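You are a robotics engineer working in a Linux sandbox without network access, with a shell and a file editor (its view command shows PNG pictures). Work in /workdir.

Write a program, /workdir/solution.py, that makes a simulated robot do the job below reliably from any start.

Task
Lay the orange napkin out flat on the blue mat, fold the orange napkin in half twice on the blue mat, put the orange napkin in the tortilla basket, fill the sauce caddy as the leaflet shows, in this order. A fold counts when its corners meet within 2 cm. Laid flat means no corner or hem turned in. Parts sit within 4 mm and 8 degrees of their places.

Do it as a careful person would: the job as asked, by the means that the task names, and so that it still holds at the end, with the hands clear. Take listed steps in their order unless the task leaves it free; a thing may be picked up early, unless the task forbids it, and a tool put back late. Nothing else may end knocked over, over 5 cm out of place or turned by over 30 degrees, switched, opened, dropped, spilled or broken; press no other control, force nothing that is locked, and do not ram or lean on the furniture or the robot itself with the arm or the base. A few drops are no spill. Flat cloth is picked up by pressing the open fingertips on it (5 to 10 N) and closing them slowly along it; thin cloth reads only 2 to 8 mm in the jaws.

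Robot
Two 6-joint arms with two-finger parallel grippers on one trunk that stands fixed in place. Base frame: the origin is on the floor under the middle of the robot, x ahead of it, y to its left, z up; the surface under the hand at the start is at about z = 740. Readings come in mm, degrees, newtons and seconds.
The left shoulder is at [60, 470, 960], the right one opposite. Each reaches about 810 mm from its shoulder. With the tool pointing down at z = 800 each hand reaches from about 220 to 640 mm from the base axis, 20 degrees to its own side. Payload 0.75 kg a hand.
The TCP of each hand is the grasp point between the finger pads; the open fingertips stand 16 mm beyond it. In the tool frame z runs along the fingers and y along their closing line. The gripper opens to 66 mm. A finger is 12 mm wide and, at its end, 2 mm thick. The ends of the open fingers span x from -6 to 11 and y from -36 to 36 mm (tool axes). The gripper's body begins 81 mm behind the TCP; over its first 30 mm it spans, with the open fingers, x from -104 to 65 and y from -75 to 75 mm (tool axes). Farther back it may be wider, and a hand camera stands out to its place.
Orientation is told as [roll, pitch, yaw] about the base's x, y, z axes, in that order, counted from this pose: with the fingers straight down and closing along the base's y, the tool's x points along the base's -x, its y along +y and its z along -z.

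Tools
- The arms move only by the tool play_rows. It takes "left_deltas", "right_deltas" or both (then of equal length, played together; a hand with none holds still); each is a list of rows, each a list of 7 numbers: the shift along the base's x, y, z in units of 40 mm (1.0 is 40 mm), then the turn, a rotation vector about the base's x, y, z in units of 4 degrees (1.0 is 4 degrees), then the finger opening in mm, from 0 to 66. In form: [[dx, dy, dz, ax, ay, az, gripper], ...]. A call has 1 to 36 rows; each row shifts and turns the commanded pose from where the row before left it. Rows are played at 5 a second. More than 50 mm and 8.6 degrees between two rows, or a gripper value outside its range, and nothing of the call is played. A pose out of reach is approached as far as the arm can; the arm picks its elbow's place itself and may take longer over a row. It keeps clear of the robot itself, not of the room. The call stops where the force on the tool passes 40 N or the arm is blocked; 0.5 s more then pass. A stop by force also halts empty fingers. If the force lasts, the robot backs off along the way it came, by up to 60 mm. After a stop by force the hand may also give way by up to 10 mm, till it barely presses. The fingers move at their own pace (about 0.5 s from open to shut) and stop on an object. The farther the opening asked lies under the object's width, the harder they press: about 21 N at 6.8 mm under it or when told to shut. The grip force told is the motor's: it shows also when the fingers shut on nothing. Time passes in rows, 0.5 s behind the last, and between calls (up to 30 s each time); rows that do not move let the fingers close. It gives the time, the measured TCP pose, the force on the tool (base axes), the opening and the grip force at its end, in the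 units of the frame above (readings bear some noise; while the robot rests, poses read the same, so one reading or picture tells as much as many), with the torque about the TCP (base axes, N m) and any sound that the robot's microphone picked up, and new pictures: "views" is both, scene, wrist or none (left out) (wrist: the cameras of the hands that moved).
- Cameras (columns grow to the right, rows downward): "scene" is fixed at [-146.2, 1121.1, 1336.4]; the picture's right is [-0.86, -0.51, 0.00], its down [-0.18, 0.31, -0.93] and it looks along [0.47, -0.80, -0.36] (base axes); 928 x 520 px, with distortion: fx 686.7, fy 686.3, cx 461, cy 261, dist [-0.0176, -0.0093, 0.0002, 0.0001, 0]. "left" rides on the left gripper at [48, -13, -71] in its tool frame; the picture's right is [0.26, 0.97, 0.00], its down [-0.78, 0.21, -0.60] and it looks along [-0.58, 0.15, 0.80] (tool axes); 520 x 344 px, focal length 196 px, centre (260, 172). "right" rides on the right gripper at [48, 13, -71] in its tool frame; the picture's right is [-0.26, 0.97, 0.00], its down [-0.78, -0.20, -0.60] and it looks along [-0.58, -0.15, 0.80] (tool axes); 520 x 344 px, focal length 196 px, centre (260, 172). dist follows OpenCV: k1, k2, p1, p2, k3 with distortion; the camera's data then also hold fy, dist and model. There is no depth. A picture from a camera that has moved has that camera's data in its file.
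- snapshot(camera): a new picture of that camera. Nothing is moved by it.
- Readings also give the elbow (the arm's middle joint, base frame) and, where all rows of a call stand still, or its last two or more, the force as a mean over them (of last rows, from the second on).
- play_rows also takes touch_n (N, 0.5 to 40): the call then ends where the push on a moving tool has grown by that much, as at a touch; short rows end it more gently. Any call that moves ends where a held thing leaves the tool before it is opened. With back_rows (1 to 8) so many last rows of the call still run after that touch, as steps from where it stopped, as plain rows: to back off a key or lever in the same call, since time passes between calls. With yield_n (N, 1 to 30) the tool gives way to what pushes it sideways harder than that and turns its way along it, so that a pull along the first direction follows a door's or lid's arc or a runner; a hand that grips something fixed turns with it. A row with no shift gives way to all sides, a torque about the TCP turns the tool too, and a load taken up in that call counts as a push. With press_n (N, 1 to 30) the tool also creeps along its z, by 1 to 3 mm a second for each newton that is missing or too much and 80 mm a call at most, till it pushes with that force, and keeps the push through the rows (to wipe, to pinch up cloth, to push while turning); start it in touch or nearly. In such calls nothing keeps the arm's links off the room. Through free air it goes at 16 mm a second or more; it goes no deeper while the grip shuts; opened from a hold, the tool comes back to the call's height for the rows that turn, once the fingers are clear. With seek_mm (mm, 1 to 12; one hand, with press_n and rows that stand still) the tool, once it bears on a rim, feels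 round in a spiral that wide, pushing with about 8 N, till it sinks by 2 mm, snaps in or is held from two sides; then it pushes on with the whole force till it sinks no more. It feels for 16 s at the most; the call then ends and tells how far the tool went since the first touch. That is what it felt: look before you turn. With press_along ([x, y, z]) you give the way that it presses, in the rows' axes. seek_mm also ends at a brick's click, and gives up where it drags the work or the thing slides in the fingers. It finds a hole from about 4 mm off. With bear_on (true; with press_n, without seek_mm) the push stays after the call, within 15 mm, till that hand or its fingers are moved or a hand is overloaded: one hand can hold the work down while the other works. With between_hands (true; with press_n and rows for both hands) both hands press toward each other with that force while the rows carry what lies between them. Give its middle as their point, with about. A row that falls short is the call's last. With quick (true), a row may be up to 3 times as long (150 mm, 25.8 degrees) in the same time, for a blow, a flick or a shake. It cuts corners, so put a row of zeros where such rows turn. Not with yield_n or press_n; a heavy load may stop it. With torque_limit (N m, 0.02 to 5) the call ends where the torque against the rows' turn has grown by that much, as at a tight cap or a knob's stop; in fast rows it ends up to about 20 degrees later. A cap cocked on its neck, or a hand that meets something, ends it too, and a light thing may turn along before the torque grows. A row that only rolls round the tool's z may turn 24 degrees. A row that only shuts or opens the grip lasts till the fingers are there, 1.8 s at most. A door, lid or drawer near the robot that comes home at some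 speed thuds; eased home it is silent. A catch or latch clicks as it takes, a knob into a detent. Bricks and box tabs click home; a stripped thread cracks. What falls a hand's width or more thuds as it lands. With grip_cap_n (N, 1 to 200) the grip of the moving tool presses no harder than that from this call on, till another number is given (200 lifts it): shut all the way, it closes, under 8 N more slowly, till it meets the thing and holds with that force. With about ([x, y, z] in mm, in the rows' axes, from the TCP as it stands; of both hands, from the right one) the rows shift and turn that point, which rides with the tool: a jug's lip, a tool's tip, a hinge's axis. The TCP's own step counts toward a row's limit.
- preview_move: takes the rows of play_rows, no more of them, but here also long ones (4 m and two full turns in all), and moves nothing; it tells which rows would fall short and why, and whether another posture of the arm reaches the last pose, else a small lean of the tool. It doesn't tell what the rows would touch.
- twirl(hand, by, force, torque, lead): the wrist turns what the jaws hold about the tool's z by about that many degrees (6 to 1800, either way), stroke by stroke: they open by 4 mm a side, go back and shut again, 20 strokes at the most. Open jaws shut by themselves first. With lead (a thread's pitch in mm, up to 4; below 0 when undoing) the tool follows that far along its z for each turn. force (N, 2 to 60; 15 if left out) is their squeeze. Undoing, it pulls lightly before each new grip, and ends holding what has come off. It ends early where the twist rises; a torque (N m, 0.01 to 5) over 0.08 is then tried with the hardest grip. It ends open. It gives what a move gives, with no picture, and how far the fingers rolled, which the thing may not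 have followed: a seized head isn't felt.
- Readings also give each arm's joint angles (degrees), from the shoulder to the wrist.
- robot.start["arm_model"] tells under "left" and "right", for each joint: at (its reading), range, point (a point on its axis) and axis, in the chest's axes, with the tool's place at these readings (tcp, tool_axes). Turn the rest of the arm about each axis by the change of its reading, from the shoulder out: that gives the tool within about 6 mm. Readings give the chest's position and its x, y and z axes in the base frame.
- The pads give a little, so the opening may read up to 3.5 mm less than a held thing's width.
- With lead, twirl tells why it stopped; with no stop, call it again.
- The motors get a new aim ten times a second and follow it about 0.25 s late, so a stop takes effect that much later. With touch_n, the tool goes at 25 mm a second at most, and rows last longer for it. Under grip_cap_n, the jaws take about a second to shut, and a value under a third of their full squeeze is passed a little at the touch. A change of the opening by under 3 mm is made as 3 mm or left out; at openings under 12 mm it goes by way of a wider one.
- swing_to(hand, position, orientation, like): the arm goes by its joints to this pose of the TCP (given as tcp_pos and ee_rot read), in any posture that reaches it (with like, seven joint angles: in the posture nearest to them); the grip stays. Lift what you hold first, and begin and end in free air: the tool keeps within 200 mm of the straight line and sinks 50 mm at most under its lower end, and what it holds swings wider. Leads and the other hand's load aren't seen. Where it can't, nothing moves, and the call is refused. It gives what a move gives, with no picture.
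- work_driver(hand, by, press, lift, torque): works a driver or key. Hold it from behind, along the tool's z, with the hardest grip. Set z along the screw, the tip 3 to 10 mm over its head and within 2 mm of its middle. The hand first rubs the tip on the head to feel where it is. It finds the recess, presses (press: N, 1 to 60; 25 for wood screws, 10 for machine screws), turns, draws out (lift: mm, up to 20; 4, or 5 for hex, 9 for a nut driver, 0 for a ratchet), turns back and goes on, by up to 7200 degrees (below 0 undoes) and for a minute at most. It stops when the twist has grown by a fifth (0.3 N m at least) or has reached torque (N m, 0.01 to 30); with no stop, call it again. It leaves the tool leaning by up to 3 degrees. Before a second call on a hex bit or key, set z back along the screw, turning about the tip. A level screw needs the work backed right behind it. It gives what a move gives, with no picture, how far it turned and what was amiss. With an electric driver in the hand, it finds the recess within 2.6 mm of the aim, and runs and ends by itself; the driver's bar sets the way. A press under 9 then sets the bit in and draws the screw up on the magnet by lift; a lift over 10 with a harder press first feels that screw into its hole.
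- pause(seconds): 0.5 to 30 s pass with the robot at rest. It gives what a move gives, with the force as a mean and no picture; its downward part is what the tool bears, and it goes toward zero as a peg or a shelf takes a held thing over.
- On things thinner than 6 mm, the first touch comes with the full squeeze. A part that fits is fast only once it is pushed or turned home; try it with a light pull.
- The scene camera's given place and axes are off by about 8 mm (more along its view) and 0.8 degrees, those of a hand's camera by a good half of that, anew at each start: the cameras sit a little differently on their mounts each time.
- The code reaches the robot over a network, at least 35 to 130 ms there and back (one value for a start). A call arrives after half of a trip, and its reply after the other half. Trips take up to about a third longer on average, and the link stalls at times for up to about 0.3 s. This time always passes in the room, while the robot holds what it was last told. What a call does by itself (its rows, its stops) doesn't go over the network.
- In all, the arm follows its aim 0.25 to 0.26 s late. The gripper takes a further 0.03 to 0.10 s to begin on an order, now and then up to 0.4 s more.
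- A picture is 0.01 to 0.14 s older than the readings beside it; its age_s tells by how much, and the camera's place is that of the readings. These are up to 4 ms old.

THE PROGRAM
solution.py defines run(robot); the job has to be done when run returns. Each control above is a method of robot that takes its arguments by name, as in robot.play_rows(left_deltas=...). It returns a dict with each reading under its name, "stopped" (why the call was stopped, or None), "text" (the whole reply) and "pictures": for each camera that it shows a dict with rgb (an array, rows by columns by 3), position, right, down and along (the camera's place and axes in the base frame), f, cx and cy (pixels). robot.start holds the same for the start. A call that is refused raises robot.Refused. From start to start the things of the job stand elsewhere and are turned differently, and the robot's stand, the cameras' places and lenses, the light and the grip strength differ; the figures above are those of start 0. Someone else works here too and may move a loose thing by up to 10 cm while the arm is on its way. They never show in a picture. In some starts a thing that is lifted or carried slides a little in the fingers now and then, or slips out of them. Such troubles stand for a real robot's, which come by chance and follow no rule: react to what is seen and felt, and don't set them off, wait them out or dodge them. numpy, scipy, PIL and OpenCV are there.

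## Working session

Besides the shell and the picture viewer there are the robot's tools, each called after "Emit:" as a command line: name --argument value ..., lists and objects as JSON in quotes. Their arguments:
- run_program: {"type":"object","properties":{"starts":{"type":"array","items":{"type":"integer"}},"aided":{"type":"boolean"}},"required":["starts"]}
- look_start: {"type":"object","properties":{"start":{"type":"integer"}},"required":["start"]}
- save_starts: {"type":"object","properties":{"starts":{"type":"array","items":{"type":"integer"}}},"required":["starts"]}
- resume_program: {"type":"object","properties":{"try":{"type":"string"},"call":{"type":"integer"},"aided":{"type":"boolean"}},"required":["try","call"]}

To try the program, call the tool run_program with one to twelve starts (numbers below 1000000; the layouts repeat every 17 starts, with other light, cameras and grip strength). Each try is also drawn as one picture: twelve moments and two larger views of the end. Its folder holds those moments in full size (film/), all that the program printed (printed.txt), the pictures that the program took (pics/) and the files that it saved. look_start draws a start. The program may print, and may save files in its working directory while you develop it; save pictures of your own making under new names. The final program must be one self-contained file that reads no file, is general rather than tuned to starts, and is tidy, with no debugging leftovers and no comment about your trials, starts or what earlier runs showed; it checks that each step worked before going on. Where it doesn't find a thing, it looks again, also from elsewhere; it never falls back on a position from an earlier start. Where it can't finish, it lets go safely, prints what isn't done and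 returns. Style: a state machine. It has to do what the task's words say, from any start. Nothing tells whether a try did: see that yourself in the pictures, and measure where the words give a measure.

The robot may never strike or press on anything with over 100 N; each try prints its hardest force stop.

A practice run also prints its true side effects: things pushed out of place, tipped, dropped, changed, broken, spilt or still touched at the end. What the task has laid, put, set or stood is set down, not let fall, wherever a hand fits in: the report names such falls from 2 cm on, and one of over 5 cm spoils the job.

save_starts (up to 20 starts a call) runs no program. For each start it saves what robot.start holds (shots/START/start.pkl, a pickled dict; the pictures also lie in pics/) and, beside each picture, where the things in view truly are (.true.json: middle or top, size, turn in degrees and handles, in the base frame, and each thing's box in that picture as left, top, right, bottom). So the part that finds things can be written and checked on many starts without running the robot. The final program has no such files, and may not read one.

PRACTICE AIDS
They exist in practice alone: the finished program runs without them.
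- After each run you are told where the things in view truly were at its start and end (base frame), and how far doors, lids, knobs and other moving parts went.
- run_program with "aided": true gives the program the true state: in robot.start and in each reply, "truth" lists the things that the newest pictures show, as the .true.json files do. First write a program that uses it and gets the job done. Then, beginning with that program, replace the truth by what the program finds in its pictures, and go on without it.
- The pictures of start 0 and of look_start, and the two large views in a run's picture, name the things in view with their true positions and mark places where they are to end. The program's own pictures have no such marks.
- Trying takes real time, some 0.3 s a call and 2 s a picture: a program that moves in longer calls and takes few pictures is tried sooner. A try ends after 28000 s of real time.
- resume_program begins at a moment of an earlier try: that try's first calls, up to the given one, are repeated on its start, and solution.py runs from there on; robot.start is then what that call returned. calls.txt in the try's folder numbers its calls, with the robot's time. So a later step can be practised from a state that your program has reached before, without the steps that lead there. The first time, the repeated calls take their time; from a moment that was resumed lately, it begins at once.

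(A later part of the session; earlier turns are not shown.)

Emit:
run_program --starts '[105,106,107,108,109,110,111,112,113,114,115,116]' --aided true

```text
start 105: the program ran to its end; ended at 817 s after 496 calls; force stops 0; side effects: none; picture: runs/058_start105/film.png
truly, at the start (base frame, mm): orange napkin middle [608.0, 341.0, 755.0], its own corners [[545.0, 407.0, 753.0], [573.0, 300.0, 742.0], [632.0, 326.0, 776.0], [664.0, 443.0, 741.0]], 30% lying open; blue mat top [435.0, -25.0, 742.0], turned -90.0 degrees; tortilla basket top [381.0, 372.0, 745.0], turned -80.0 degrees; sauce caddy middle [553.0, -352.0, 770.0], turned 159.0 degrees; red sauce bottle middle [340.0, -475.0, 801.0], turned 148.0 degrees; green sauce bottle middle [444.0, -530.0, 801.0], turned -116.0 degrees; yellow sauce bottle middle [399.0, -369.0, 801.0], turned -98.0 degrees; salt shaker middle [322.0, -407.0, 774.0], turned -176.0 degrees; pepper shaker middle [357.0, -552.0, 774.0], turned -170.0 degrees; chili shaker middle [324.0, -325.0, 774.0], turned -133.0 degrees; tortilla basket middle [381.0, 372.0, 757.0], turned -80.0 degrees
truly, at the end (base frame, mm): orange napkin middle [379.0, 373.0, 750.0], its own corners [[341.0, 299.0, 756.0], [333.0, 295.0, 768.0], [339.0, 289.0, 768.0], [338.0, 301.0, 770.0]], 25% lying open; blue mat top [435.0, -25.0, 742.0], turned -90.0 degrees; tortilla basket top [381.0, 375.0, 745.0], turned -80.0 degrees; sauce caddy middle [554.0, -352.0, 770.0], turned 159.0 degrees; red sauce bottle middle [606.0, -400.0, 807.0], turned -100.0 degrees; green sauce bottle middle [544.0, -376.0, 807.0], turned -22.0 degrees; yellow sauce bottle middle [483.0, -353.0, 807.0], turned -11.0 degrees; salt shaker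 middle [629.0, -342.0, 780.0], turned 167.0 degrees; pepper shaker middle [566.0, -318.0, 780.0], turned 158.0 degrees; chili shaker middle [504.0, -295.0, 780.0], turned 69.0 degrees; tortilla basket middle [381.0, 375.0, 757.0], turned -80.0 degrees
fold_once 17 465.3 P[271,276,287,296,388,409] D410 o0.97
fold_twice 17 491.3 P[1,11,285,286,294,295] D295 o0.48
put_away 17 577.2 P[1,8,9,20,20,21] D21 o0.25
BASKET 17 604.3 P[4,8,8,9,10,12] D16 o0.25
Done: the napkin lies folded in the basket and the caddy is filled.

start 106: the program ran to its end; ended at 780 s after 485 calls; force stops 0; side effects: none; picture: runs/058_start106/film.png
truly, at the start (base frame, mm): orange napkin middle [628.0, 335.0, 756.0], its own corners [[582.0, 427.0, 751.0], [574.0, 306.0, 741.0], [659.0, 315.0, 768.0], [690.0, 407.0, 741.0]], 29% lying open; blue mat top [435.0, -25.0, 742.0], turned -90.0 degrees; tortilla basket top [395.0, 329.0, 745.0], turned -85.0 degrees; sauce caddy middle [588.0, -372.0, 770.0], turned 93.0 degrees; red sauce bottle middle [245.0, -315.0, 801.0], turned -98.0 degrees; green sauce bottle middle [287.0, -498.0, 801.0], turned 110.0 degrees; yellow sauce bottle middle [373.0, -406.0, 801.0], turned -167.0 degrees; salt shaker middle [387.0, -318.0, 774.0], turned 5.0 degrees; pepper shaker middle [408.0, -506.0, 774.0], turned 126.0 degrees; chili shaker middle [289.0, -431.0, 774.0], turned 150.0 degrees; tortilla basket middle [395.0, 329.0, 757.0], turned -85.0 degrees; sauce caddy leaflet middle [789.0, -250.0, 873.0], turned -86.0 degrees
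truly, at the end (base frame, mm): orange napkin middle [384.0, 321.0, 749.0], its own corners [[318.0, 252.0, 746.0], [325.0, 248.0, 748.0], [316.0, 245.0, 759.0], [320.0, 253.0, 759.0]], 26% lying open; blue mat top [435.0, -25.0, 742.0], turned -90.0 degrees; tortilla basket top [395.0, 329.0, 745.0], turned -85.0 degrees; sauce caddy middle [588.0, -372.0, 770.0], turned 93.0 degrees; red sauce bottle middle [567.0, -440.0, 807.0], turned -77.0 degrees; green sauce bottle middle [563.0, -375.0, 807.0], turned 58.0 degrees; yellow sauce bottle middle [557.0, -308.0, 807.0], turned -137.0 degrees; salt shaker middle [626.0, -437.0, 780.0], turned -66.0 degrees; pepper shaker middle [624.0, -369.0, 780.0], turned -66.0 degrees; chili shaker middle [619.0, -305.0, 780.0], turned -175.0 degrees; tortilla basket middle [395.0, 329.0, 757.0], turned -85.0 degrees
fold_once 7 226.4 P[271,286,295,297,400,412] D412 o0.95
fold_twice 7 258.3 P[7,13,284,290,297,302] D302 o0.49
put_away 7 357.5 P[3,6,11,11,13,14] D15 o0.27
BASKET 7 391.7 P[2,7,7,8,9,9] D15 o0.26
BASKET 7 460.6 P[2,7,7,8,9,9] D15 o0.26
BASKET 7 557.5 P[2,7,7,8,9,9] D15 o0.26
BASKET 7 658.0 P[2,7,7,8,9,9] D15 o0.26
BASKET 7 720.3 P[2,7,7,8,9,9] D15 o0.26
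Done: the napkin lies folded in the basket and the caddy is filled.

start 107: the program ran to its end; ended at 558 s after 366 calls; force stops 0; side effects: none; picture: runs/058_start107/film.png
truly, at the start (base frame, mm): orange napkin middle [660.0, 346.0, 754.0], its own corners [[591.0, 413.0, 753.0], [617.0, 298.0, 742.0], [687.0, 347.0, 767.0], [697.0, 459.0, 741.0]], 31% lying open; blue mat top [435.0, -25.0, 742.0], turned -90.0 degrees; tortilla basket top [377.0, 340.0, 745.0], turned -77.0 degrees; sauce caddy middle [558.0, -382.0, 770.0], turned -143.0 degrees; red sauce bottle middle [395.0, -304.0, 801.0], turned -168.0 degrees; green sauce bottle middle [258.0, -438.0, 801.0], turned -55.0 degrees; yellow sauce bottle middle [274.0, -525.0, 801.0], turned -81.0 degrees; salt shaker middle [265.0, -368.0, 774.0], turned -20.0 degrees; pepper shaker middle [398.0, -387.0, 774.0], turned 160.0 degrees; chili shaker middle [303.0, -277.0, 774.0], turned -26.0 degrees; tortilla basket middle [377.0, 340.0, 757.0], turned -77.0 degrees
truly, at the end (base frame, mm): orange napkin middle [376.0, 348.0, 749.0], its own corners [[318.0, 271.0, 746.0], [325.0, 276.0, 756.0], [321.0, 265.0, 748.0], [319.0, 266.0, 748.0]], 25% lying open; blue mat top [435.0, -25.0, 742.0], turned -90.0 degrees; tortilla basket top [377.0, 340.0, 745.0], turned -77.0 degrees; sauce caddy middle [558.0, -382.0, 770.0], turned -143.0 degrees; red sauce bottle middle [627.0, -362.0, 807.0], turned 113.0 degrees; green sauce bottle middle [576.0, -403.0, 807.0], turned -8.0 degrees; yellow sauce bottle middle [523.0, -442.0, 807.0], turned -31.0 degrees; salt shaker middle [589.0, -314.0, 780.0], turned -14.0 degrees; pepper shaker middle [537.0, -353.0, 780.0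], turned 90.0 degrees; chili shaker middle [486.0, -393.0, 780.0], turned -54.0 degrees; tortilla basket middle [377.0, 340.0, 757.0], turned -77.0 degrees
fold_once 5 168.8 P[279,286,288,290,400,408] D408 o0.96
fold_twice 5 194.6 P[2,4,291,292,295,296] D296 o0.49
put_away 5 287.2 P[3,4,5,9,11,12] D18 o0.26
BASKET 5 321.5 P[2,5,7,9,12,12] D14 o0.25
BASKET 5 475.9 P[2,5,7,9,12,12] D14 o0.25
Done: the napkin lies folded in the basket and the caddy is filled.

start 108: the program ran to its end; ended at 732 s after 464 calls; force stops 0; side effects: none; picture: runs/058_start108/film.png
truly, at the start (base frame, mm): orange napkin middle [645.0, 225.0, 755.0], its own corners [[578.0, 315.0, 753.0], [599.0, 180.0, 742.0], [637.0, 208.0, 782.0], [689.0, 306.0, 741.0]], 29% lying open; blue mat top [485.0, -75.0, 742.0], turned -90.0 degrees; tortilla basket top [398.0, 312.0, 745.0], turned -95.0 degrees; sauce caddy middle [629.0, -454.0, 770.0], turned 124.0 degrees; red sauce bottle middle [420.0, -589.0, 801.0], turned -160.0 degrees; green sauce bottle middle [484.0, -305.0, 801.0], turned -82.0 degrees; yellow sauce bottle middle [411.0, -353.0, 801.0], turned 119.0 degrees; salt shaker middle [334.0, -353.0, 774.0], turned 61.0 degrees; pepper shaker middle [440.0, -418.0, 774.0], turned -76.0 degrees; chili shaker middle [363.0, -436.0, 774.0], turned -93.0 degrees; tortilla basket middle [398.0, 312.0, 757.0], turned -95.0 degrees
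truly, at the end (base frame, mm): orange napkin middle [400.0, 314.0, 749.0], its own corners [[336.0, 239.0, 752.0], [339.0, 240.0, 751.0], [334.0, 242.0, 749.0], [340.0, 251.0, 752.0]], 25% lying open; blue mat top [485.0, -75.0, 742.0], turned -90.0 degrees; tortilla basket top [398.0, 312.0, 745.0], turned -95.0 degrees; sauce caddy middle [629.0, -454.0, 770.0], turned 124.0 degrees; red sauce bottle middle [644.0, -523.0, 807.0], turned -114.0 degrees; green sauce bottle middle [608.0, -468.0, 807.0], turned -64.0 degrees; yellow sauce bottle middle [571.0, -414.0, 807.0], turned 170.0 degrees; salt shaker middle [696.0, -487.0, 780.0], turned -116.0 degrees; pepper shaker middle [657.0, -435.0, 780.0], turned 160.0 degrees; chili shaker middle [620.0, -380.0, 780.0], turned -171.0 degrees; tortilla basket middle [398.0, 312.0, 757.0], turned -95.0 degrees
fold_once 11 321.2 P[282,286,289,290,398,413] D413 o0.99
fold_twice 11 347.4 P[8,9,284,288,293,297] D297 o0.5
put_away 11 445.0 P[4,5,5,6,6,8] D8 o0.26
BASKET 11 478.1 P[3,4,5,11,11,13] D13 o0.25
Done: the napkin lies folded in the basket and the caddy is filled.

start 109: the program ran to its end; ended at 926 s after 518 calls; force stops 0; side effects: none; picture: runs/058_start109/film.png
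truly, at the start (base frame, mm): orange napkin middle [664.0, 321.0, 757.0], its own corners [[572.0, 371.0, 752.0], [631.0, 256.0, 742.0], [662.0, 281.0, 772.0], [686.0, 397.0, 741.0]], 29% lying open; blue mat top [485.0, -75.0, 742.0], turned -90.0 degrees; tortilla basket top [396.0, 308.0, 745.0], turned -89.0 degrees; sauce caddy middle [626.0, -377.0, 771.0], turned 51.0 degrees; red sauce bottle middle [320.0, -448.0, 801.0], turned -134.0 degrees; green sauce bottle middle [533.0, -607.0, 801.0], turned 72.0 degrees; yellow sauce bottle middle [419.0, -385.0, 801.0], turned -6.0 degrees; salt shaker middle [372.0, -513.0, 774.0], turned -80.0 degrees; pepper shaker middle [424.0, -324.0, 774.0], turned -47.0 degrees; chili shaker middle [330.0, -320.0, 774.0], turned -116.0 degrees; tortilla basket middle [396.0, 308.0, 757.0], turned -89.0 degrees
truly, at the end (base frame, mm): orange napkin middle [511.0, -21.0, 750.0], its own corners [[375.0, -110.0, 743.0], [387.0, -25.0, 768.0], [559.0, 90.0, 744.0], [587.0, -126.0, 751.0]], 46% lying open; blue mat top [485.0, -75.0, 742.0], turned -90.0 degrees; tortilla basket top [396.0, 308.0, 745.0], turned -89.0 degrees; sauce caddy middle [626.0, -377.0, 771.0], turned 51.0 degrees; red sauce bottle middle [320.0, -448.0, 801.0], turned -134.0 degrees; green sauce bottle middle [533.0, -607.0, 801.0], turned 72.0 degrees; yellow sauce bottle middle [419.0, -385.0, 801.0], turned -6.0 degrees; salt shaker middle [372.0, -513.0, 774.0], turned -80.0 degrees; pepper shaker middle [424.0, -324.0, 774.0], turned -47.0 degrees; chili shaker middle [330.0, -320.0, 774.0], turned -116.0 degrees; tortilla basket middle [396.0, 308.0, 757.0], turned -89.0 degrees
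fold_once 13 351.6 P[279,281,285,288,399,402] D402 o0.99
fold_twice 13 383.2 P[7,9,282,285,291,294] D294 o0.48
fold_twice 13 457.6 P[8,17,270,276,281,287] D287 o0.49
put_away 13 559.0 P[5,6,7,11,17,18] D25 o0.26
Stopped: time. Not done: lay the napkin out flat; fold the napkin in half twice; put the napkin in the basket; fill the sauce caddy.

start 110: the program ran to its end; ended at 742 s after 458 calls; force stops 0; side effects: none; picture: runs/058_start110/film.png
truly, at the start (base frame, mm): orange napkin middle [626.0, 364.0, 756.0], its own corners [[557.0, 454.0, 742.0], [585.0, 319.0, 742.0], [622.0, 336.0, 773.0], [665.0, 454.0, 741.0]], 30% lying open; blue mat top [435.0, -25.0, 742.0], turned -90.0 degrees; tortilla basket top [368.0, 312.0, 745.0], turned -91.0 degrees; sauce caddy middle [560.0, -482.0, 770.0], turned -28.0 degrees; red sauce bottle middle [383.0, -451.0, 801.0], turned -119.0 degrees; green sauce bottle middle [457.0, -310.0, 801.0], turned 29.0 degrees; yellow sauce bottle middle [313.0, -526.0, 801.0], turned 104.0 degrees; salt shaker middle [339.0, -305.0, 774.0], turned -1.0 degrees; pepper shaker middle [377.0, -372.0, 774.0], turned -42.0 degrees; chili shaker middle [278.0, -416.0, 774.0], turned 71.0 degrees; tortilla basket middle [368.0, 312.0, 757.0], turned -91.0 degrees
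truly, at the end (base frame, mm): orange napkin middle [370.0, 322.0, 750.0], its own corners [[314.0, 241.0, 761.0], [309.0, 242.0, 753.0], [319.0, 242.0, 752.0], [315.0, 250.0, 751.0]], 25% lying open; blue mat top [435.0, -25.0, 742.0], turned -90.0 degrees; tortilla basket top [368.0, 312.0, 745.0], turned -91.0 degrees; sauce caddy middle [560.0, -482.0, 770.0], turned -28.0 degrees; red sauce bottle middle [515.0, -428.0, 807.0], turned -29.0 degrees; green sauce bottle middle [574.0, -459.0, 807.0], turned 48.0 degrees; yellow sauce bottle middle [631.0, -488.0, 807.0], turned 138.0 degrees; salt shaker middle [486.0, -481.0, 780.0], turned 38.0 degrees; pepper shaker middle [544.0, -512.0, 780.0], turned -4.0 degrees; chili shaker middle [602.0, -544.0, 780.0], turned 1.0 degrees; tortilla basket middle [368.0, 312.0, 757.0], turned -91.0 degrees
fold_once 10 295.7 P[279,279,290,291,400,405] D406 o0.95
fold_twice 10 322.4 P[4,13,286,288,298,300] D300 o0.5
fold_twice 10 411.0 P[4,9,282,283,291,292] D292 o0.51
put_away 10 490.5 P[4,4,8,9,11,14] D15 o0.26
BASKET 10 521.6 P[5,5,9,9,10,10] D13 o0.25
Done: the napkin lies folded in the basket and the caddy is filled.

start 111: the program ran to its end; ended at 903 s after 556 calls; force stops 0; side effects: none; picture: runs/058_start111/film.png
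truly, at the start (base frame, mm): orange napkin middle [587.0, 296.0, 753.0], its own corners [[525.0, 366.0, 755.0], [542.0, 254.0, 742.0], [633.0, 287.0, 770.0], [664.0, 394.0, 741.0]], 32% lying open; blue mat top [435.0, -25.0, 742.0], turned -90.0 degrees; tortilla basket top [365.0, 345.0, 745.0], turned -99.0 degrees; sauce caddy middle [468.0, -459.0, 770.0], turned -111.0 degrees; red sauce bottle middle [327.0, -444.0, 801.0], turned -94.0 degrees; green sauce bottle middle [504.0, -286.0, 801.0], turned -124.0 degrees; yellow sauce bottle middle [268.0, -276.0, 801.0], turned -46.0 degrees; salt shaker middle [249.0, -380.0, 774.0], turned -177.0 degrees; pepper shaker middle [261.0, -466.0, 774.0], turned 154.0 degrees; chili shaker middle [319.0, -373.0, 774.0], turned -65.0 degrees; tortilla basket middle [365.0, 345.0, 757.0], turned -99.0 degrees
truly, at the end (base frame, mm): orange napkin middle [369.0, 352.0, 751.0], its own corners [[297.0, 284.0, 748.0], [308.0, 291.0, 754.0], [304.0, 277.0, 752.0], [298.0, 284.0, 753.0]], 25% lying open; blue mat top [435.0, -25.0, 742.0], turned -90.0 degrees; tortilla basket top [365.0, 345.0, 745.0], turned -99.0 degrees; sauce caddy middle [468.0, -459.0, 770.0], turned -111.0 degrees; red sauce bottle middle [327.0, -444.0, 801.0], turned -94.0 degrees; green sauce bottle middle [504.0, -286.0, 801.0], turned -124.0 degrees; yellow sauce bottle middle [268.0, -276.0, 801.0], turned -46.0 degrees; salt shaker middle [249.0, -380.0, 774.0], turned -177.0 degrees; pepper shaker middle [261.0, -466.0, 774.0], turned 154.0 degrees; chili shaker middle [319.0, -373.0, 774.0], turned -65.0 degrees; tortilla basket middle [365.0, 345.0, 757.0], turned -99.0 degrees
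fold_once 5 182.7 P[278,290,293,296,401,417] D417 o0.95
fold_twice 5 213.4 P[7,7,291,294,298,301] D301 o0.49
fold_once 9 410.9 P[278,283,284,292,391,413] D413 o0.95
fold_twice 9 442.8 P[13,19,276,284,295,303] D303 o0.48
fold_twice 9 510.6 P[5,10,277,278,287,288] D288 o0.48
fold_once 16 755.3 P[287,291,291,293,407,414] D414 o0.97
fold_twice 16 785.4 P[3,9,289,292,297,300] D300 o0.5
put_away 16 867.0 P[3,6,9,11,14,17] D18 o0.26
Stopped: time. Not done: fill the sauce caddy.
Not in the caddy: red bottle, green bottle, yellow bottle, salt shaker, pepper shaker, chili shaker.

start 112: the program ran to its end; ended at 589 s after 380 calls; force stops 0; side effects: none; picture: runs/058_start112/film.png
truly, at the start (base frame, mm): orange napkin middle [626.0, 282.0, 756.0], its own corners [[609.0, 392.0, 742.0], [561.0, 264.0, 742.0], [653.0, 257.0, 768.0], [707.0, 330.0, 741.0]], 31% lying open; blue mat top [435.0, -25.0, 742.0], turned -90.0 degrees; tortilla basket top [374.0, 339.0, 745.0], turned -101.0 degrees; sauce caddy middle [555.0, -408.0, 770.0], turned 6.0 degrees; red sauce bottle middle [336.0, -434.0, 801.0], turned -9.0 degrees; green sauce bottle middle [418.0, -577.0, 801.0], turned -168.0 degrees; yellow sauce bottle middle [394.0, -421.0, 801.0], turned 99.0 degrees; salt shaker middle [277.0, -450.0, 774.0], turned 87.0 degrees; pepper shaker middle [315.0, -328.0, 774.0], turned -46.0 degrees; chili shaker middle [484.0, -298.0, 774.0], turned 98.0 degrees; tortilla basket middle [374.0, 339.0, 757.0], turned -101.0 degrees; sauce caddy leaflet middle [794.0, -191.0, 873.0], turned -88.0 degrees
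truly, at the end (base frame, mm): orange napkin middle [372.0, 345.0, 751.0], its own corners [[300.0, 284.0, 754.0], [312.0, 287.0, 760.0], [302.0, 275.0, 759.0], [302.0, 283.0, 760.0]], 25% lying open; blue mat top [435.0, -25.0, 742.0], turned -90.0 degrees; tortilla basket top [374.0, 339.0, 745.0], turned -101.0 degrees; sauce caddy middle [556.0, -409.0, 770.0], turned 7.0 degrees; red sauce bottle middle [488.0, -391.0, 807.0], turned 43.0 degrees; green sauce bottle middle [554.0, -383.0, 807.0], turned -86.0 degrees; yellow sauce bottle middle [617.0, -376.0, 807.0], turned 52.0 degrees; salt shaker middle [495.0, -452.0, 780.0], turned -159.0 degrees; pepper shaker middle [561.0, -444.0, 780.0], turned 28.0 degrees; chili shaker middle [626.0, -435.0, 780.0], turned 103.0 degrees; tortilla basket middle [374.0, 339.0, 757.0], turned -101.0 degrees
fold_once 6 210.2 P[269,281,285,290,389,406] D406 o0.95
fold_twice 6 235.3 P[5,22,266,271,288,293] D293 o0.5
put_away 6 318.3 P[9,12,15,23,29,32] D33 o0.26
BASKET 6 344.9 P[2,8,9,11,12,16] D16 o0.25
BASKET 6 532.0 P[2,8,9,11,12,16] D16 o0.25
Done: the napkin lies folded in the basket and the caddy is filled.

start 113: the program ran to its end; ended at 599 s after 370 calls; force stops 0; side effects: none; picture: runs/058_start113/film.png
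truly, at the start (base frame, mm): orange napkin middle [651.0, 311.0, 755.0], its own corners [[594.0, 389.0, 755.0], [611.0, 269.0, 741.0], [699.0, 312.0, 763.0], [711.0, 398.0, 741.0]], 27% lying open; blue mat top [435.0, -25.0, 742.0], turned -90.0 degrees; tortilla basket top [374.0, 365.0, 745.0], turned -81.0 degrees; sauce caddy middle [595.0, -357.0, 770.0], turned -95.0 degrees; red sauce bottle middle [401.0, -395.0, 801.0], turned -176.0 degrees; green sauce bottle middle [366.0, -308.0, 801.0], turned -139.0 degrees; yellow sauce bottle middle [256.0, -374.0, 801.0], turned -155.0 degrees; salt shaker middle [277.0, -299.0, 774.0], turned 17.0 degrees; pepper shaker middle [335.0, -379.0, 774.0], turned -110.0 degrees; chili shaker middle [433.0, -541.0, 774.0], turned -46.0 degrees; tortilla basket middle [374.0, 365.0, 757.0], turned -81.0 degrees; sauce caddy leaflet middle [797.0, -260.0, 873.0], turned -91.0 degrees
truly, at the end (base frame, mm): orange napkin middle [375.0, 368.0, 749.0], its own corners [[320.0, 283.0, 755.0], [320.0, 287.0, 753.0], [315.0, 287.0, 746.0], [324.0, 294.0, 753.0]], 25% lying open; blue mat top [435.0, -25.0, 742.0], turned -90.0 degrees; tortilla basket top [374.0, 365.0, 745.0], turned -81.0 degrees; sauce caddy middle [595.0, -357.0, 770.0], turned -95.0 degrees; red sauce bottle middle [629.0, -292.0, 807.0], turned -171.0 degrees; green sauce bottle middle [622.0, -359.0, 807.0], turned 168.0 degrees; yellow sauce bottle middle [616.0, -425.0, 807.0], turned -89.0 degrees; salt shaker middle [567.0, -288.0, 780.0], turned 47.0 degrees; pepper shaker middle [561.0, -353.0, 780.0], turned -35.0 degrees; chili shaker middle [554.0, -418.0, 780.0], turned -5.0 degrees; tortilla basket middle [374.0, 365.0, 757.0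], turned -81.0 degrees
fold_once 7 242.5 P[289,294,294,296,410,419] D419 o1.0
fold_twice 7 269.6 P[2,8,290,292,297,299] D299 o0.5
put_away 7 366.5 P[3,4,7,8,10,11] D11 o0.25
BASKET 7 394.3 P[4,5,6,8,11,12] D13 o0.25
Done: the napkin lies folded in the basket and the caddy is filled.

start 114: the program ran to its end; ended at 931 s after 560 calls; force stops 0; side effects: none; picture: runs/058_start114/film.png
truly, at the start (base frame, mm): orange napkin middle [648.0, 243.0, 757.0], its own corners [[565.0, 309.0, 742.0], [608.0, 185.0, 742.0], [637.0, 211.0, 775.0], [667.0, 330.0, 741.0]], 29% lying open; blue mat top [435.0, -75.0, 742.0], turned -90.0 degrees; tortilla basket top [369.0, 320.0, 745.0], turned -89.0 degrees; sauce caddy middle [554.0, -383.0, 770.0], turned -92.0 degrees; red sauce bottle middle [349.0, -354.0, 801.0], turned -96.0 degrees; green sauce bottle middle [413.0, -381.0, 801.0], turned -107.0 degrees; yellow sauce bottle middle [279.0, -361.0, 801.0], turned 68.0 degrees; salt shaker middle [412.0, -527.0, 774.0], turned 87.0 degrees; pepper shaker middle [313.0, -468.0, 774.0], turned -8.0 degrees; chili shaker middle [286.0, -298.0, 774.0], turned -164.0 degrees; tortilla basket middle [369.0, 320.0, 757.0], turned -89.0 degrees; sauce caddy leaflet middle [763.0, -178.0, 873.0], turned -93.0 degrees
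truly, at the end (base frame, mm): orange napkin middle [423.0, -46.0, 745.0], its own corners [[282.0, -194.0, 750.0], [307.0, 94.0, 749.0], [557.0, 102.0, 757.0], [552.0, -186.0, 753.0]], 90% lying open; blue mat top [435.0, -75.0, 742.0], turned -90.0 degrees; tortilla basket top [369.0, 320.0, 745.0], turned -89.0 degrees; sauce caddy middle [554.0, -383.0, 770.0], turned -92.0 degrees; red sauce bottle middle [349.0, -354.0, 801.0], turned -96.0 degrees; green sauce bottle middle [413.0, -381.0, 801.0], turned -107.0 degrees; yellow sauce bottle middle [279.0, -361.0, 801.0], turned 68.0 degrees; salt shaker middle [412.0, -527.0, 774.0], turned 87.0 degrees; pepper shaker middle [313.0, -468.0, 774.0], turned -8.0 degrees; chili shaker middle [286.0, -298.0, 774.0], turned -164.0 degrees; tortilla basket middle [369.0, 320.0, 757.0], turned -89.0 degrees
fold_once 6 217.2 P[273,289,291,292,394,415] D415 o0.97
fold_twice 6 249.9 P[4,30,288,291,292,295] D295 o0.5
put_away 6 350.2 P[6,6,11,26,29,30] D47 o0.25
fold_once 13 547.7 P[272,283,287,288,390,410] D410 o0.95
fold_twice 13 575.2 P[16,30,280,282,292,295] D295 o0.48
fold_twice 13 686.3 P[5,21,254,258,275,279] D279 o0.48
Stopped: time. Not done: lay the napkin out flat; fold the napkin in half twice; put the napkin in the basket; fill the sauce caddy.

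start 115: the program ran to its end; ended at 926 s after 489 calls; force stops 0; side effects: none; picture: runs/058_start115/film.png
truly, at the start (base frame, mm): orange napkin middle [631.0, 324.0, 757.0], its own corners [[590.0, 429.0, 741.0], [584.0, 293.0, 741.0], [693.0, 325.0, 758.0], [682.0, 424.0, 741.0]], 31% lying open; blue mat top [435.0, -25.0, 742.0], turned -90.0 degrees; tortilla basket top [373.0, 314.0, 745.0], turned -86.0 degrees; sauce caddy middle [564.0, -359.0, 770.0], turned -5.0 degrees; red sauce bottle middle [361.0, -541.0, 801.0], turned -160.0 degrees; green sauce bottle middle [345.0, -349.0, 801.0], turned 97.0 degrees; yellow sauce bottle middle [272.0, -303.0, 801.0], turned 92.0 degrees; salt shaker middle [433.0, -493.0, 774.0], turned 40.0 degrees; pepper shaker middle [279.0, -420.0, 774.0], turned 88.0 degrees; chili shaker middle [411.0, -324.0, 774.0], turned 88.0 degrees; tortilla basket middle [373.0, 314.0, 757.0], turned -86.0 degrees; sauce caddy leaflet middle [780.0, -271.0, 873.0], turned -90.0 degrees
truly, at the end (base frame, mm): orange napkin middle [446.0, -5.0, 744.0], its own corners [[565.0, -171.0, 753.0], [281.0, -122.0, 743.0], [342.0, 164.0, 754.0], [589.0, 101.0, 743.0]], 95% lying open; blue mat top [435.0, -25.0, 742.0], turned -90.0 degrees; tortilla basket top [373.0, 314.0, 745.0], turned -86.0 degrees; sauce caddy middle [564.0, -359.0, 770.0], turned -5.0 degrees; red sauce bottle middle [361.0, -541.0, 801.0], turned -160.0 degrees; green sauce bottle middle [345.0, -349.0, 801.0], turned 97.0 degrees; yellow sauce bottle middle [272.0, -303.0, 801.0], turned 92.0 degrees; salt shaker middle [433.0, -493.0, 774.0], turned 40.0 degrees; pepper shaker middle [279.0, -420.0, 774.0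], turned 88.0 degrees; chili shaker middle [411.0, -324.0, 774.0], turned 88.0 degrees; tortilla basket middle [373.0, 314.0, 757.0], turned -86.0 degrees
fold_once 5 183.2 P[279,285,291,297,403,411] D411 o0.95
fold_twice 5 211.2 P[4,14,285,286,298,299] D299 o0.49
Stopped: time. Not done: lay the napkin out flat; fold the napkin in half twice; put the napkin in the basket; fill the sauce caddy.

start 116: the program ran to its end; ended at 912 s after 566 calls; force stops 0; side effects: none; picture: runs/058_start116/film.png
truly, at the start (base frame, mm): orange napkin middle [622.0, 322.0, 756.0], its own corners [[569.0, 413.0, 745.0], [580.0, 281.0, 742.0], [669.0, 308.0, 773.0], [667.0, 412.0, 741.0]], 31% lying open; blue mat top [435.0, -25.0, 742.0], turned -90.0 degrees; tortilla basket top [397.0, 309.0, 745.0], turned -87.0 degrees; sauce caddy middle [605.0, -408.0, 770.0], turned -80.0 degrees; red sauce bottle middle [401.0, -324.0, 801.0], turned 94.0 degrees; green sauce bottle middle [449.0, -409.0, 801.0], turned -45.0 degrees; yellow sauce bottle middle [478.0, -518.0, 801.0], turned 147.0 degrees; salt shaker middle [392.0, -569.0, 774.0], turned 9.0 degrees; pepper shaker middle [386.0, -476.0, 774.0], turned -60.0 degrees; chili shaker middle [346.0, -308.0, 774.0], turned -84.0 degrees; tortilla basket middle [397.0, 309.0, 757.0], turned -87.0 degrees
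truly, at the end (base frame, mm): orange napkin middle [381.0, -39.0, 744.0], its own corners [[316.0, 101.0, 756.0], [324.0, -181.0, 749.0], [315.0, -184.0, 743.0], [311.0, 102.0, 745.0]], 49% lying open; blue mat top [435.0, -25.0, 742.0], turned -90.0 degrees; tortilla basket top [397.0, 309.0, 745.0], turned -87.0 degrees; sauce caddy middle [605.0, -408.0, 770.0], turned -80.0 degrees; red sauce bottle middle [401.0, -324.0, 801.0], turned 94.0 degrees; green sauce bottle middle [449.0, -409.0, 801.0], turned -45.0 degrees; yellow sauce bottle middle [478.0, -518.0, 801.0], turned 147.0 degrees; salt shaker middle [392.0, -569.0, 774.0], turned 9.0 degrees; pepper shaker middle [386.0, -476.0, 774.0], turned -60.0 degrees; chili shaker middle [346.0, -308.0, 774.0], turned -84.0 degrees; tortilla basket middle [397.0, 309.0, 757.0], turned -87.0 degrees
fold_once 10 303.4 P[274,279,283,288,394,401] D401 o0.95
fold_twice 10 329.8 P[6,12,282,288,294,300] D300 o0.5
fold_twice 10 397.0 P[3,15,276,276,290,290] D290 o0.49
fold_once 21 733.3 P[276,284,285,292,400,405] D405 o0.97
fold_twice 21 763.5 P[6,16,284,288,292,296] D296 o0.5
fold_twice 21 849.8 P[1,12,282,283,287,288] D288 o0.49
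Stopped: time. Not done: fold the napkin in half twice; put the napkin in the basket; fill the sauce caddy.
```

```bash
cd /workdir; wc -l src/*.py; ls runs | tail -15; cat dev/f3.py; cat dev/build.sh; cat dev/ev.py
```

```text
   328 src/a_core.py
   146 src/b_calib.py
   180 src/c_rig.py
   114 src/d_room.py
   238 src/e_sheet.py
   337 src/f_cloth.py
   383 src/g_napkin.py
   336 src/h_things.py
   417 src/i_caddy.py
   194 src/m_job.py
    92 src/z_dev.py
  2765 total
057_start97
057_start98
057_start99
058_start105
058_start106
058_start107
058_start108
058_start109
058_start110
058_start111
058_start112
058_start113
058_start114
058_start115
058_start116
def redirect(job,name):
    if REC.t>OPT['until'] and name not in("check_basket","check_folded","check_halved","check_caddy","put_away"): raise Trouble('time')
    if OPT['caddy']:
        if name=='spread': return 'take_stock'
        if name=='take_stock' and job.visits[name]>=8 or name=='check_caddy':
            print('caddy',REC.t,job.filler.waiting,job.filler.all_stand(SHIFTS)); OPT['caddy']=False; return 'spread'
        return name
    if name=='take_stock':
        print('BASKET',job.visits['spread'],REC.t,REC.state().split(' ',1)[-1])
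        if not OPT.get('whole'): raise Trouble('enough')
    if name in('fold_once','fold_twice','put_away'): print(name,job.visits['spread'],REC.t,REC.state().split(' ',1)[-1])
    return name
def run(robot):
    robot=Rec(robot); v=robot.num
    globals()['RNG']=np.random.default_rng(v)
    OPT.update(caddy=False,whole=True,until=900)
    if OPT['caddy']: OPT.update(drop=[list(CRUETS)[v%2],list(CRUETS)[3+v%3]],dropdir=(v*110)%360)
    job=Job(robot)
    try: return job.run()
    except Exception: robot.say(traceback.format_exc()); print('CRASH',traceback.format_exc()[-300:])
#!/bin/bash
# build.sh [experiment file] : dev build;  build.sh final : clean build
cd /workdir
if [ "$1" == final ]; then cat src/[a-y]_*.py | grep -v '# dev$' > solution.py; grep -n 'OPT\|note(' solution.py | grep -v 'def note\|\.note(' ; else cat src/[a-y]_*.py src/z_dev.py $1 > solution.py; fi
python3 -m py_compile solution.py && wc -l solution.py
"compact event list of runs: ev.py PREFIX starts [fold|spread]"
import sys,re
mode=[a for a in sys.argv[2:] if not a.isdigit()]
for s in filter(str.isdigit,sys.argv[2:]):
    out=[]
    for l in open(f'/workdir/runs/{sys.argv[1]}_start{s}/dev.txt'):
        if not l.startswith('=='): continue
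        w=l.split(); k=dict(x.split('=',1) for x in w[2:] if '=' in x); n=w[1]
        if n=='state': st=k['to']; call=k['n']; t=k['t']
        if n=='state' and st in('fold_once','fold_twice','put_away'): out.append(f"\n  {st}#{call}" if mode!=['spread'] else st[-4:])
        if mode==['fold'] and st=='spread' or mode==['spread'] and st!='spread': continue
        P=re.search(r'P\[(.*?)\]',l); P=P.group(1).split(',') if P else ['?']*6
        if n in('look','inbasket'):
            out.append(f"[{int(call)+3}:{float(k['area']):.0f}"+({'check_halved':f' h{P[0]},{P[1]}','check_folded':f' q{P[5]}','check_basket':f' b{P[5]}'}.get(st,''))+(' bl'+','.join('%.0f'%x for x in eval(k['blunt'])) if st=='spread' and float(k['area'])>88 else '')+']')
        if n=='pinch': out.append(k['s']+k['k']+('+' if eval(k['w'].replace('np.float64',''))[2]>0.4 else '-'))
        if n=='two': out.append('hem%.0f/%.0f'%(float(k['hem']),float(k['psi'])))
        if n=='taut': out.append('T%.0f'%float(k['span']))
        if n in('slip','lost','untaken','blocked','one'): out.append(n.upper())
        if n=='mid2': out.append('bare%s,w%s'%(k.get('bare'),k['w']))
        if n=='strips': out.append('strips'+str([round(x) for x in eval(k['mm'])]).replace(' ',''))
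        if n=='skim': out.append('SK'+''.join(a+b for a,b in k.items()))
        if n in('ridge','took'): out.append(n+k['w']+k['off'])
        if n=='op': out.append('op'+k['op'])
        if n=='revary': out.append('rv'+k['deep'])
        if n=='landed': out.append('L'+k['s']+'%.0f,%.0f'%tuple(eval(k['miss'])))
        if n=='nudged': out.append('N'+''.join(k.values()).replace('.0',''))
    print('---',s,' '.join(out).replace('lE+ rE+','EE').replace('lN+ rN+','NN'))
```

```bash
cd /workdir; cat src/m_job.py
```

```text
# ---------------------------------------------------------------- the job

STEPS = ("lay the napkin out flat", "fold the napkin in half twice", "put the napkin in the basket",
         "fill the sauce caddy")
# Spots to look at for the napkin and the basket, and other places from which to look for the rest.
SPOTS = np.array([(630, 300), (370, 340), (520, 450), (680, 100), (290, 150), (450, -350)], float)
SHIFTS = [(0, 0, 0), (30, 45, -15), (-20, -50, 10)]


class Job:
    """A state machine: each state does one step or one check, and gives the next state."""

    # How often each state may be entered.
    LIMITS = {"calibrate": 3, "look_around": 3, "spread": 80, "fold_once": 12, "check_halved": 30,
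              "fold_twice": 24, "check_folded": 16, "put_away": 8, "check_basket": 12,
              "take_stock": 14, "stand_up": 6, "fill": 20, "check_caddy": 1}

    def __init__(self, robot):
        self.robot, self.rig = robot, Rig(robot)
        self.hands = self.spreader = self.folder = self.filler = None
        self.napkin = self.basket = None    # as they were last seen
        self.views = []                     # in which the napkin was last seen on the mat
        self.done = 0                       # how many of the STEPS
        self.visits = dict.fromkeys(self.LIMITS, 0)
        self.repeats = 0                    # how often the state has followed on itself

    def run(self):
        state = self.calibrate
        state = OPT.pop('from', state)  # dev
        try:
            while state:
                state = enter(self, state)  # dev
                name = state.__name__
                self.visits[name] += 1
                if self.visits[name] > self.LIMITS[name]:
                    raise Trouble(f"too many tries at '{name.replace('_', ' ')}'")
                following = state()
                self.repeats = self.repeats + 1 if following == state else 0
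                state = following
        except (Trouble, self.robot.Refused) as trouble:
            self.give_up(trouble)

    def give_up(self, trouble):
        """Set down what is held, lift the hands and tell what is left."""
        try:
            if self.hands:
                self.hands.set_down()
                self.filler.put_back()
                self.hands.withdraw()
        except self.robot.Refused as refusal:
            print(f"The hands could not be withdrawn: {refusal}")
        print(f"Stopped: {trouble}. Not done: {'; '.join(STEPS[self.done:])}.")
        if self.done == 3:
            print(f"Not in the caddy: {', '.join(self.filler.waiting) or 'unknown'}.")

    # ------------------------------------------------------------ finding things

    def viewpoint(self, name):
        """Another shift of the hand for each visit of a state."""
        return SHIFTS[(self.visits[name] - 1) % len(SHIFTS)]

    def on_mat(self):
        self.views = self.hands.survey()
        self.napkin = Sheet(self.views, self.hands.room.mat, self.hands.room.mat)
        note('look', st=self.st, area=self.napkin.area / 900, **(dict(sides=self.napkin.sides(), blunt=self.napkin.blunt(), hem=self.napkin.hemmed()) if self.napkin.area > 15000 else {}))  # dev
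        return self.napkin

    def find_napkin(self):
        """The napkin, on the mat or anywhere round it."""
        napkin = self.on_mat()
        if napkin.area and self.spreader.lies_on_mat(napkin):
            return napkin
        for spot in [napkin.middle, *SPOTS] if napkin.area else SPOTS:
            for _ in range(2):
                napkin = Sheet([self.hands.look_at(spot)], self.hands.room.mat, spot, 220, MAT_Z + 8)
                note('heap', area=napkin.area / 900)  # dev
                if not napkin.area or norm(napkin.middle - spot) < 70:
                    break
                spot = napkin.middle
            if napkin.area:
                return napkin
        raise Trouble("the napkin is not to be seen")

    def find_basket(self):
        """Look for the basket from more and more places; true once it is found."""
        views = []
        for spot in [SPOTS[1] if self.basket is None else self.basket[:2], *SPOTS[:5]]:
            views.append(self.hands.look_at(spot))
            basket = find_basket(views)
            if basket is not None:
                self.basket = basket
                self.hands.room.posts["basket"] = basket_posts(basket)
                note('basket', at=basket)  # dev
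                return True
        return False

    # ------------------------------------------------------------ the states

    def calibrate(self):
        mat = survey(self.rig, lift=25 * self.repeats)
        if mat is None:
            return self.calibrate
        self.hands = Hands(self.rig, Room(self.rig.arms, mat))
        self.spreader, self.filler = Spreader(self.hands), Filler(self.hands)
        note('cal', mat=mat, _arms={h: a.errors for h, a in self.rig.arms.items()})  # dev
        return self.look_around

    def look_around(self):
        """Learn what stands round the mat, so as to keep clear of it."""
        if not self.filler.take_stock(SHIFTS[self.repeats]) and self.repeats < 2:
            return self.look_around
        if not self.find_basket():
            raise Trouble("the basket is not to be seen")
        return self.spread

    def spread(self):
        self.done = 0
        napkin = self.find_napkin()
        if self.spreader.is_flat(napkin):
            self.done, self.folder = 1, Folder(self.hands, napkin)
            return self.fold_once
        if not self.spreader.improve(napkin):
            raise Trouble("the napkin is out of reach")
        return self.spread

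    def fold_once(self):
        return self.check_halved if self.folder.fold_once(self.napkin) else self.spread

    def check_halved(self):
        return self.fold_twice if is_folded(self.on_mat(), 2) else self.spread

    def fold_twice(self):
        if self.folder.fold_twice(self.napkin):
            return self.check_folded
        self.folder.misses += 1
        return self.check_halved if self.folder.misses < 2 else self.spread

    def check_folded(self):
        napkin = self.on_mat()
        if not self.folder.is_neat(napkin, CloseUp(self.views[-1], MAT_Z + 8), self.visits["check_folded"] / 2):
            return self.spread
        self.done = 2
        return self.put_away

    def put_away(self):
        if not self.find_basket():
            raise Trouble("the basket is not to be seen")
        return self.check_basket if self.folder.put_away(self.napkin, self.basket) else self.check_folded

    def check_basket(self):
        """The napkin must lie in the basket with its corners still together."""
        view = self.hands.look_at(self.basket[:2], back=0)
        basket = find_basket([view])
        self.basket = self.basket if basket is None else basket
        self.hands.room.posts["basket"] = basket_posts(self.basket)
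        note('basket', at=basket)  # dev
        napkin = Sheet([view], self.hands.room.mat, self.basket, 180, BASKET_FLOOR + 6)
        note('inbasket', area=napkin.area / 900, **(dict(sides=napkin.sides(), off=np.abs((napkin.outline - self.basket[:2]) @ turn2(self.basket[2])).max()) if napkin.area else {}))  # dev
        slack = 3 + self.visits["check_basket"]
        if not (self.folder.is_neat(napkin, CloseUp(view, BASKET_FLOOR + 8), slack) and lies_in(napkin, self.basket)):
            return self.spread
        self.done = 3
        return self.take_stock

    def take_stock(self):
        self.rig.move({"left": self.hands.parked("left")})
        found = self.filler.take_stock(self.viewpoint("take_stock"))
        if not self.filler.waiting:
            return self.check_caddy
        return self.fill if found else self.stand_up

    def stand_up(self):
        """What does not stand on the table may have fallen over."""
        self.filler.stand_up(self.viewpoint("stand_up"))
        return self.take_stock

    def fill(self):
        if not self.filler.set_next():
            return self.take_stock
        return self.fill if self.filler.waiting else self.check_caddy

    def check_caddy(self):
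        if not self.filler.all_stand(SHIFTS):
            raise Trouble("not every thing is seen standing in the caddy")
        self.done = 4
        self.hands.withdraw()
        print("Done: the napkin lies folded in the basket and the caddy is filled.")
        return None


def run(robot):
    Job(robot).run()
```

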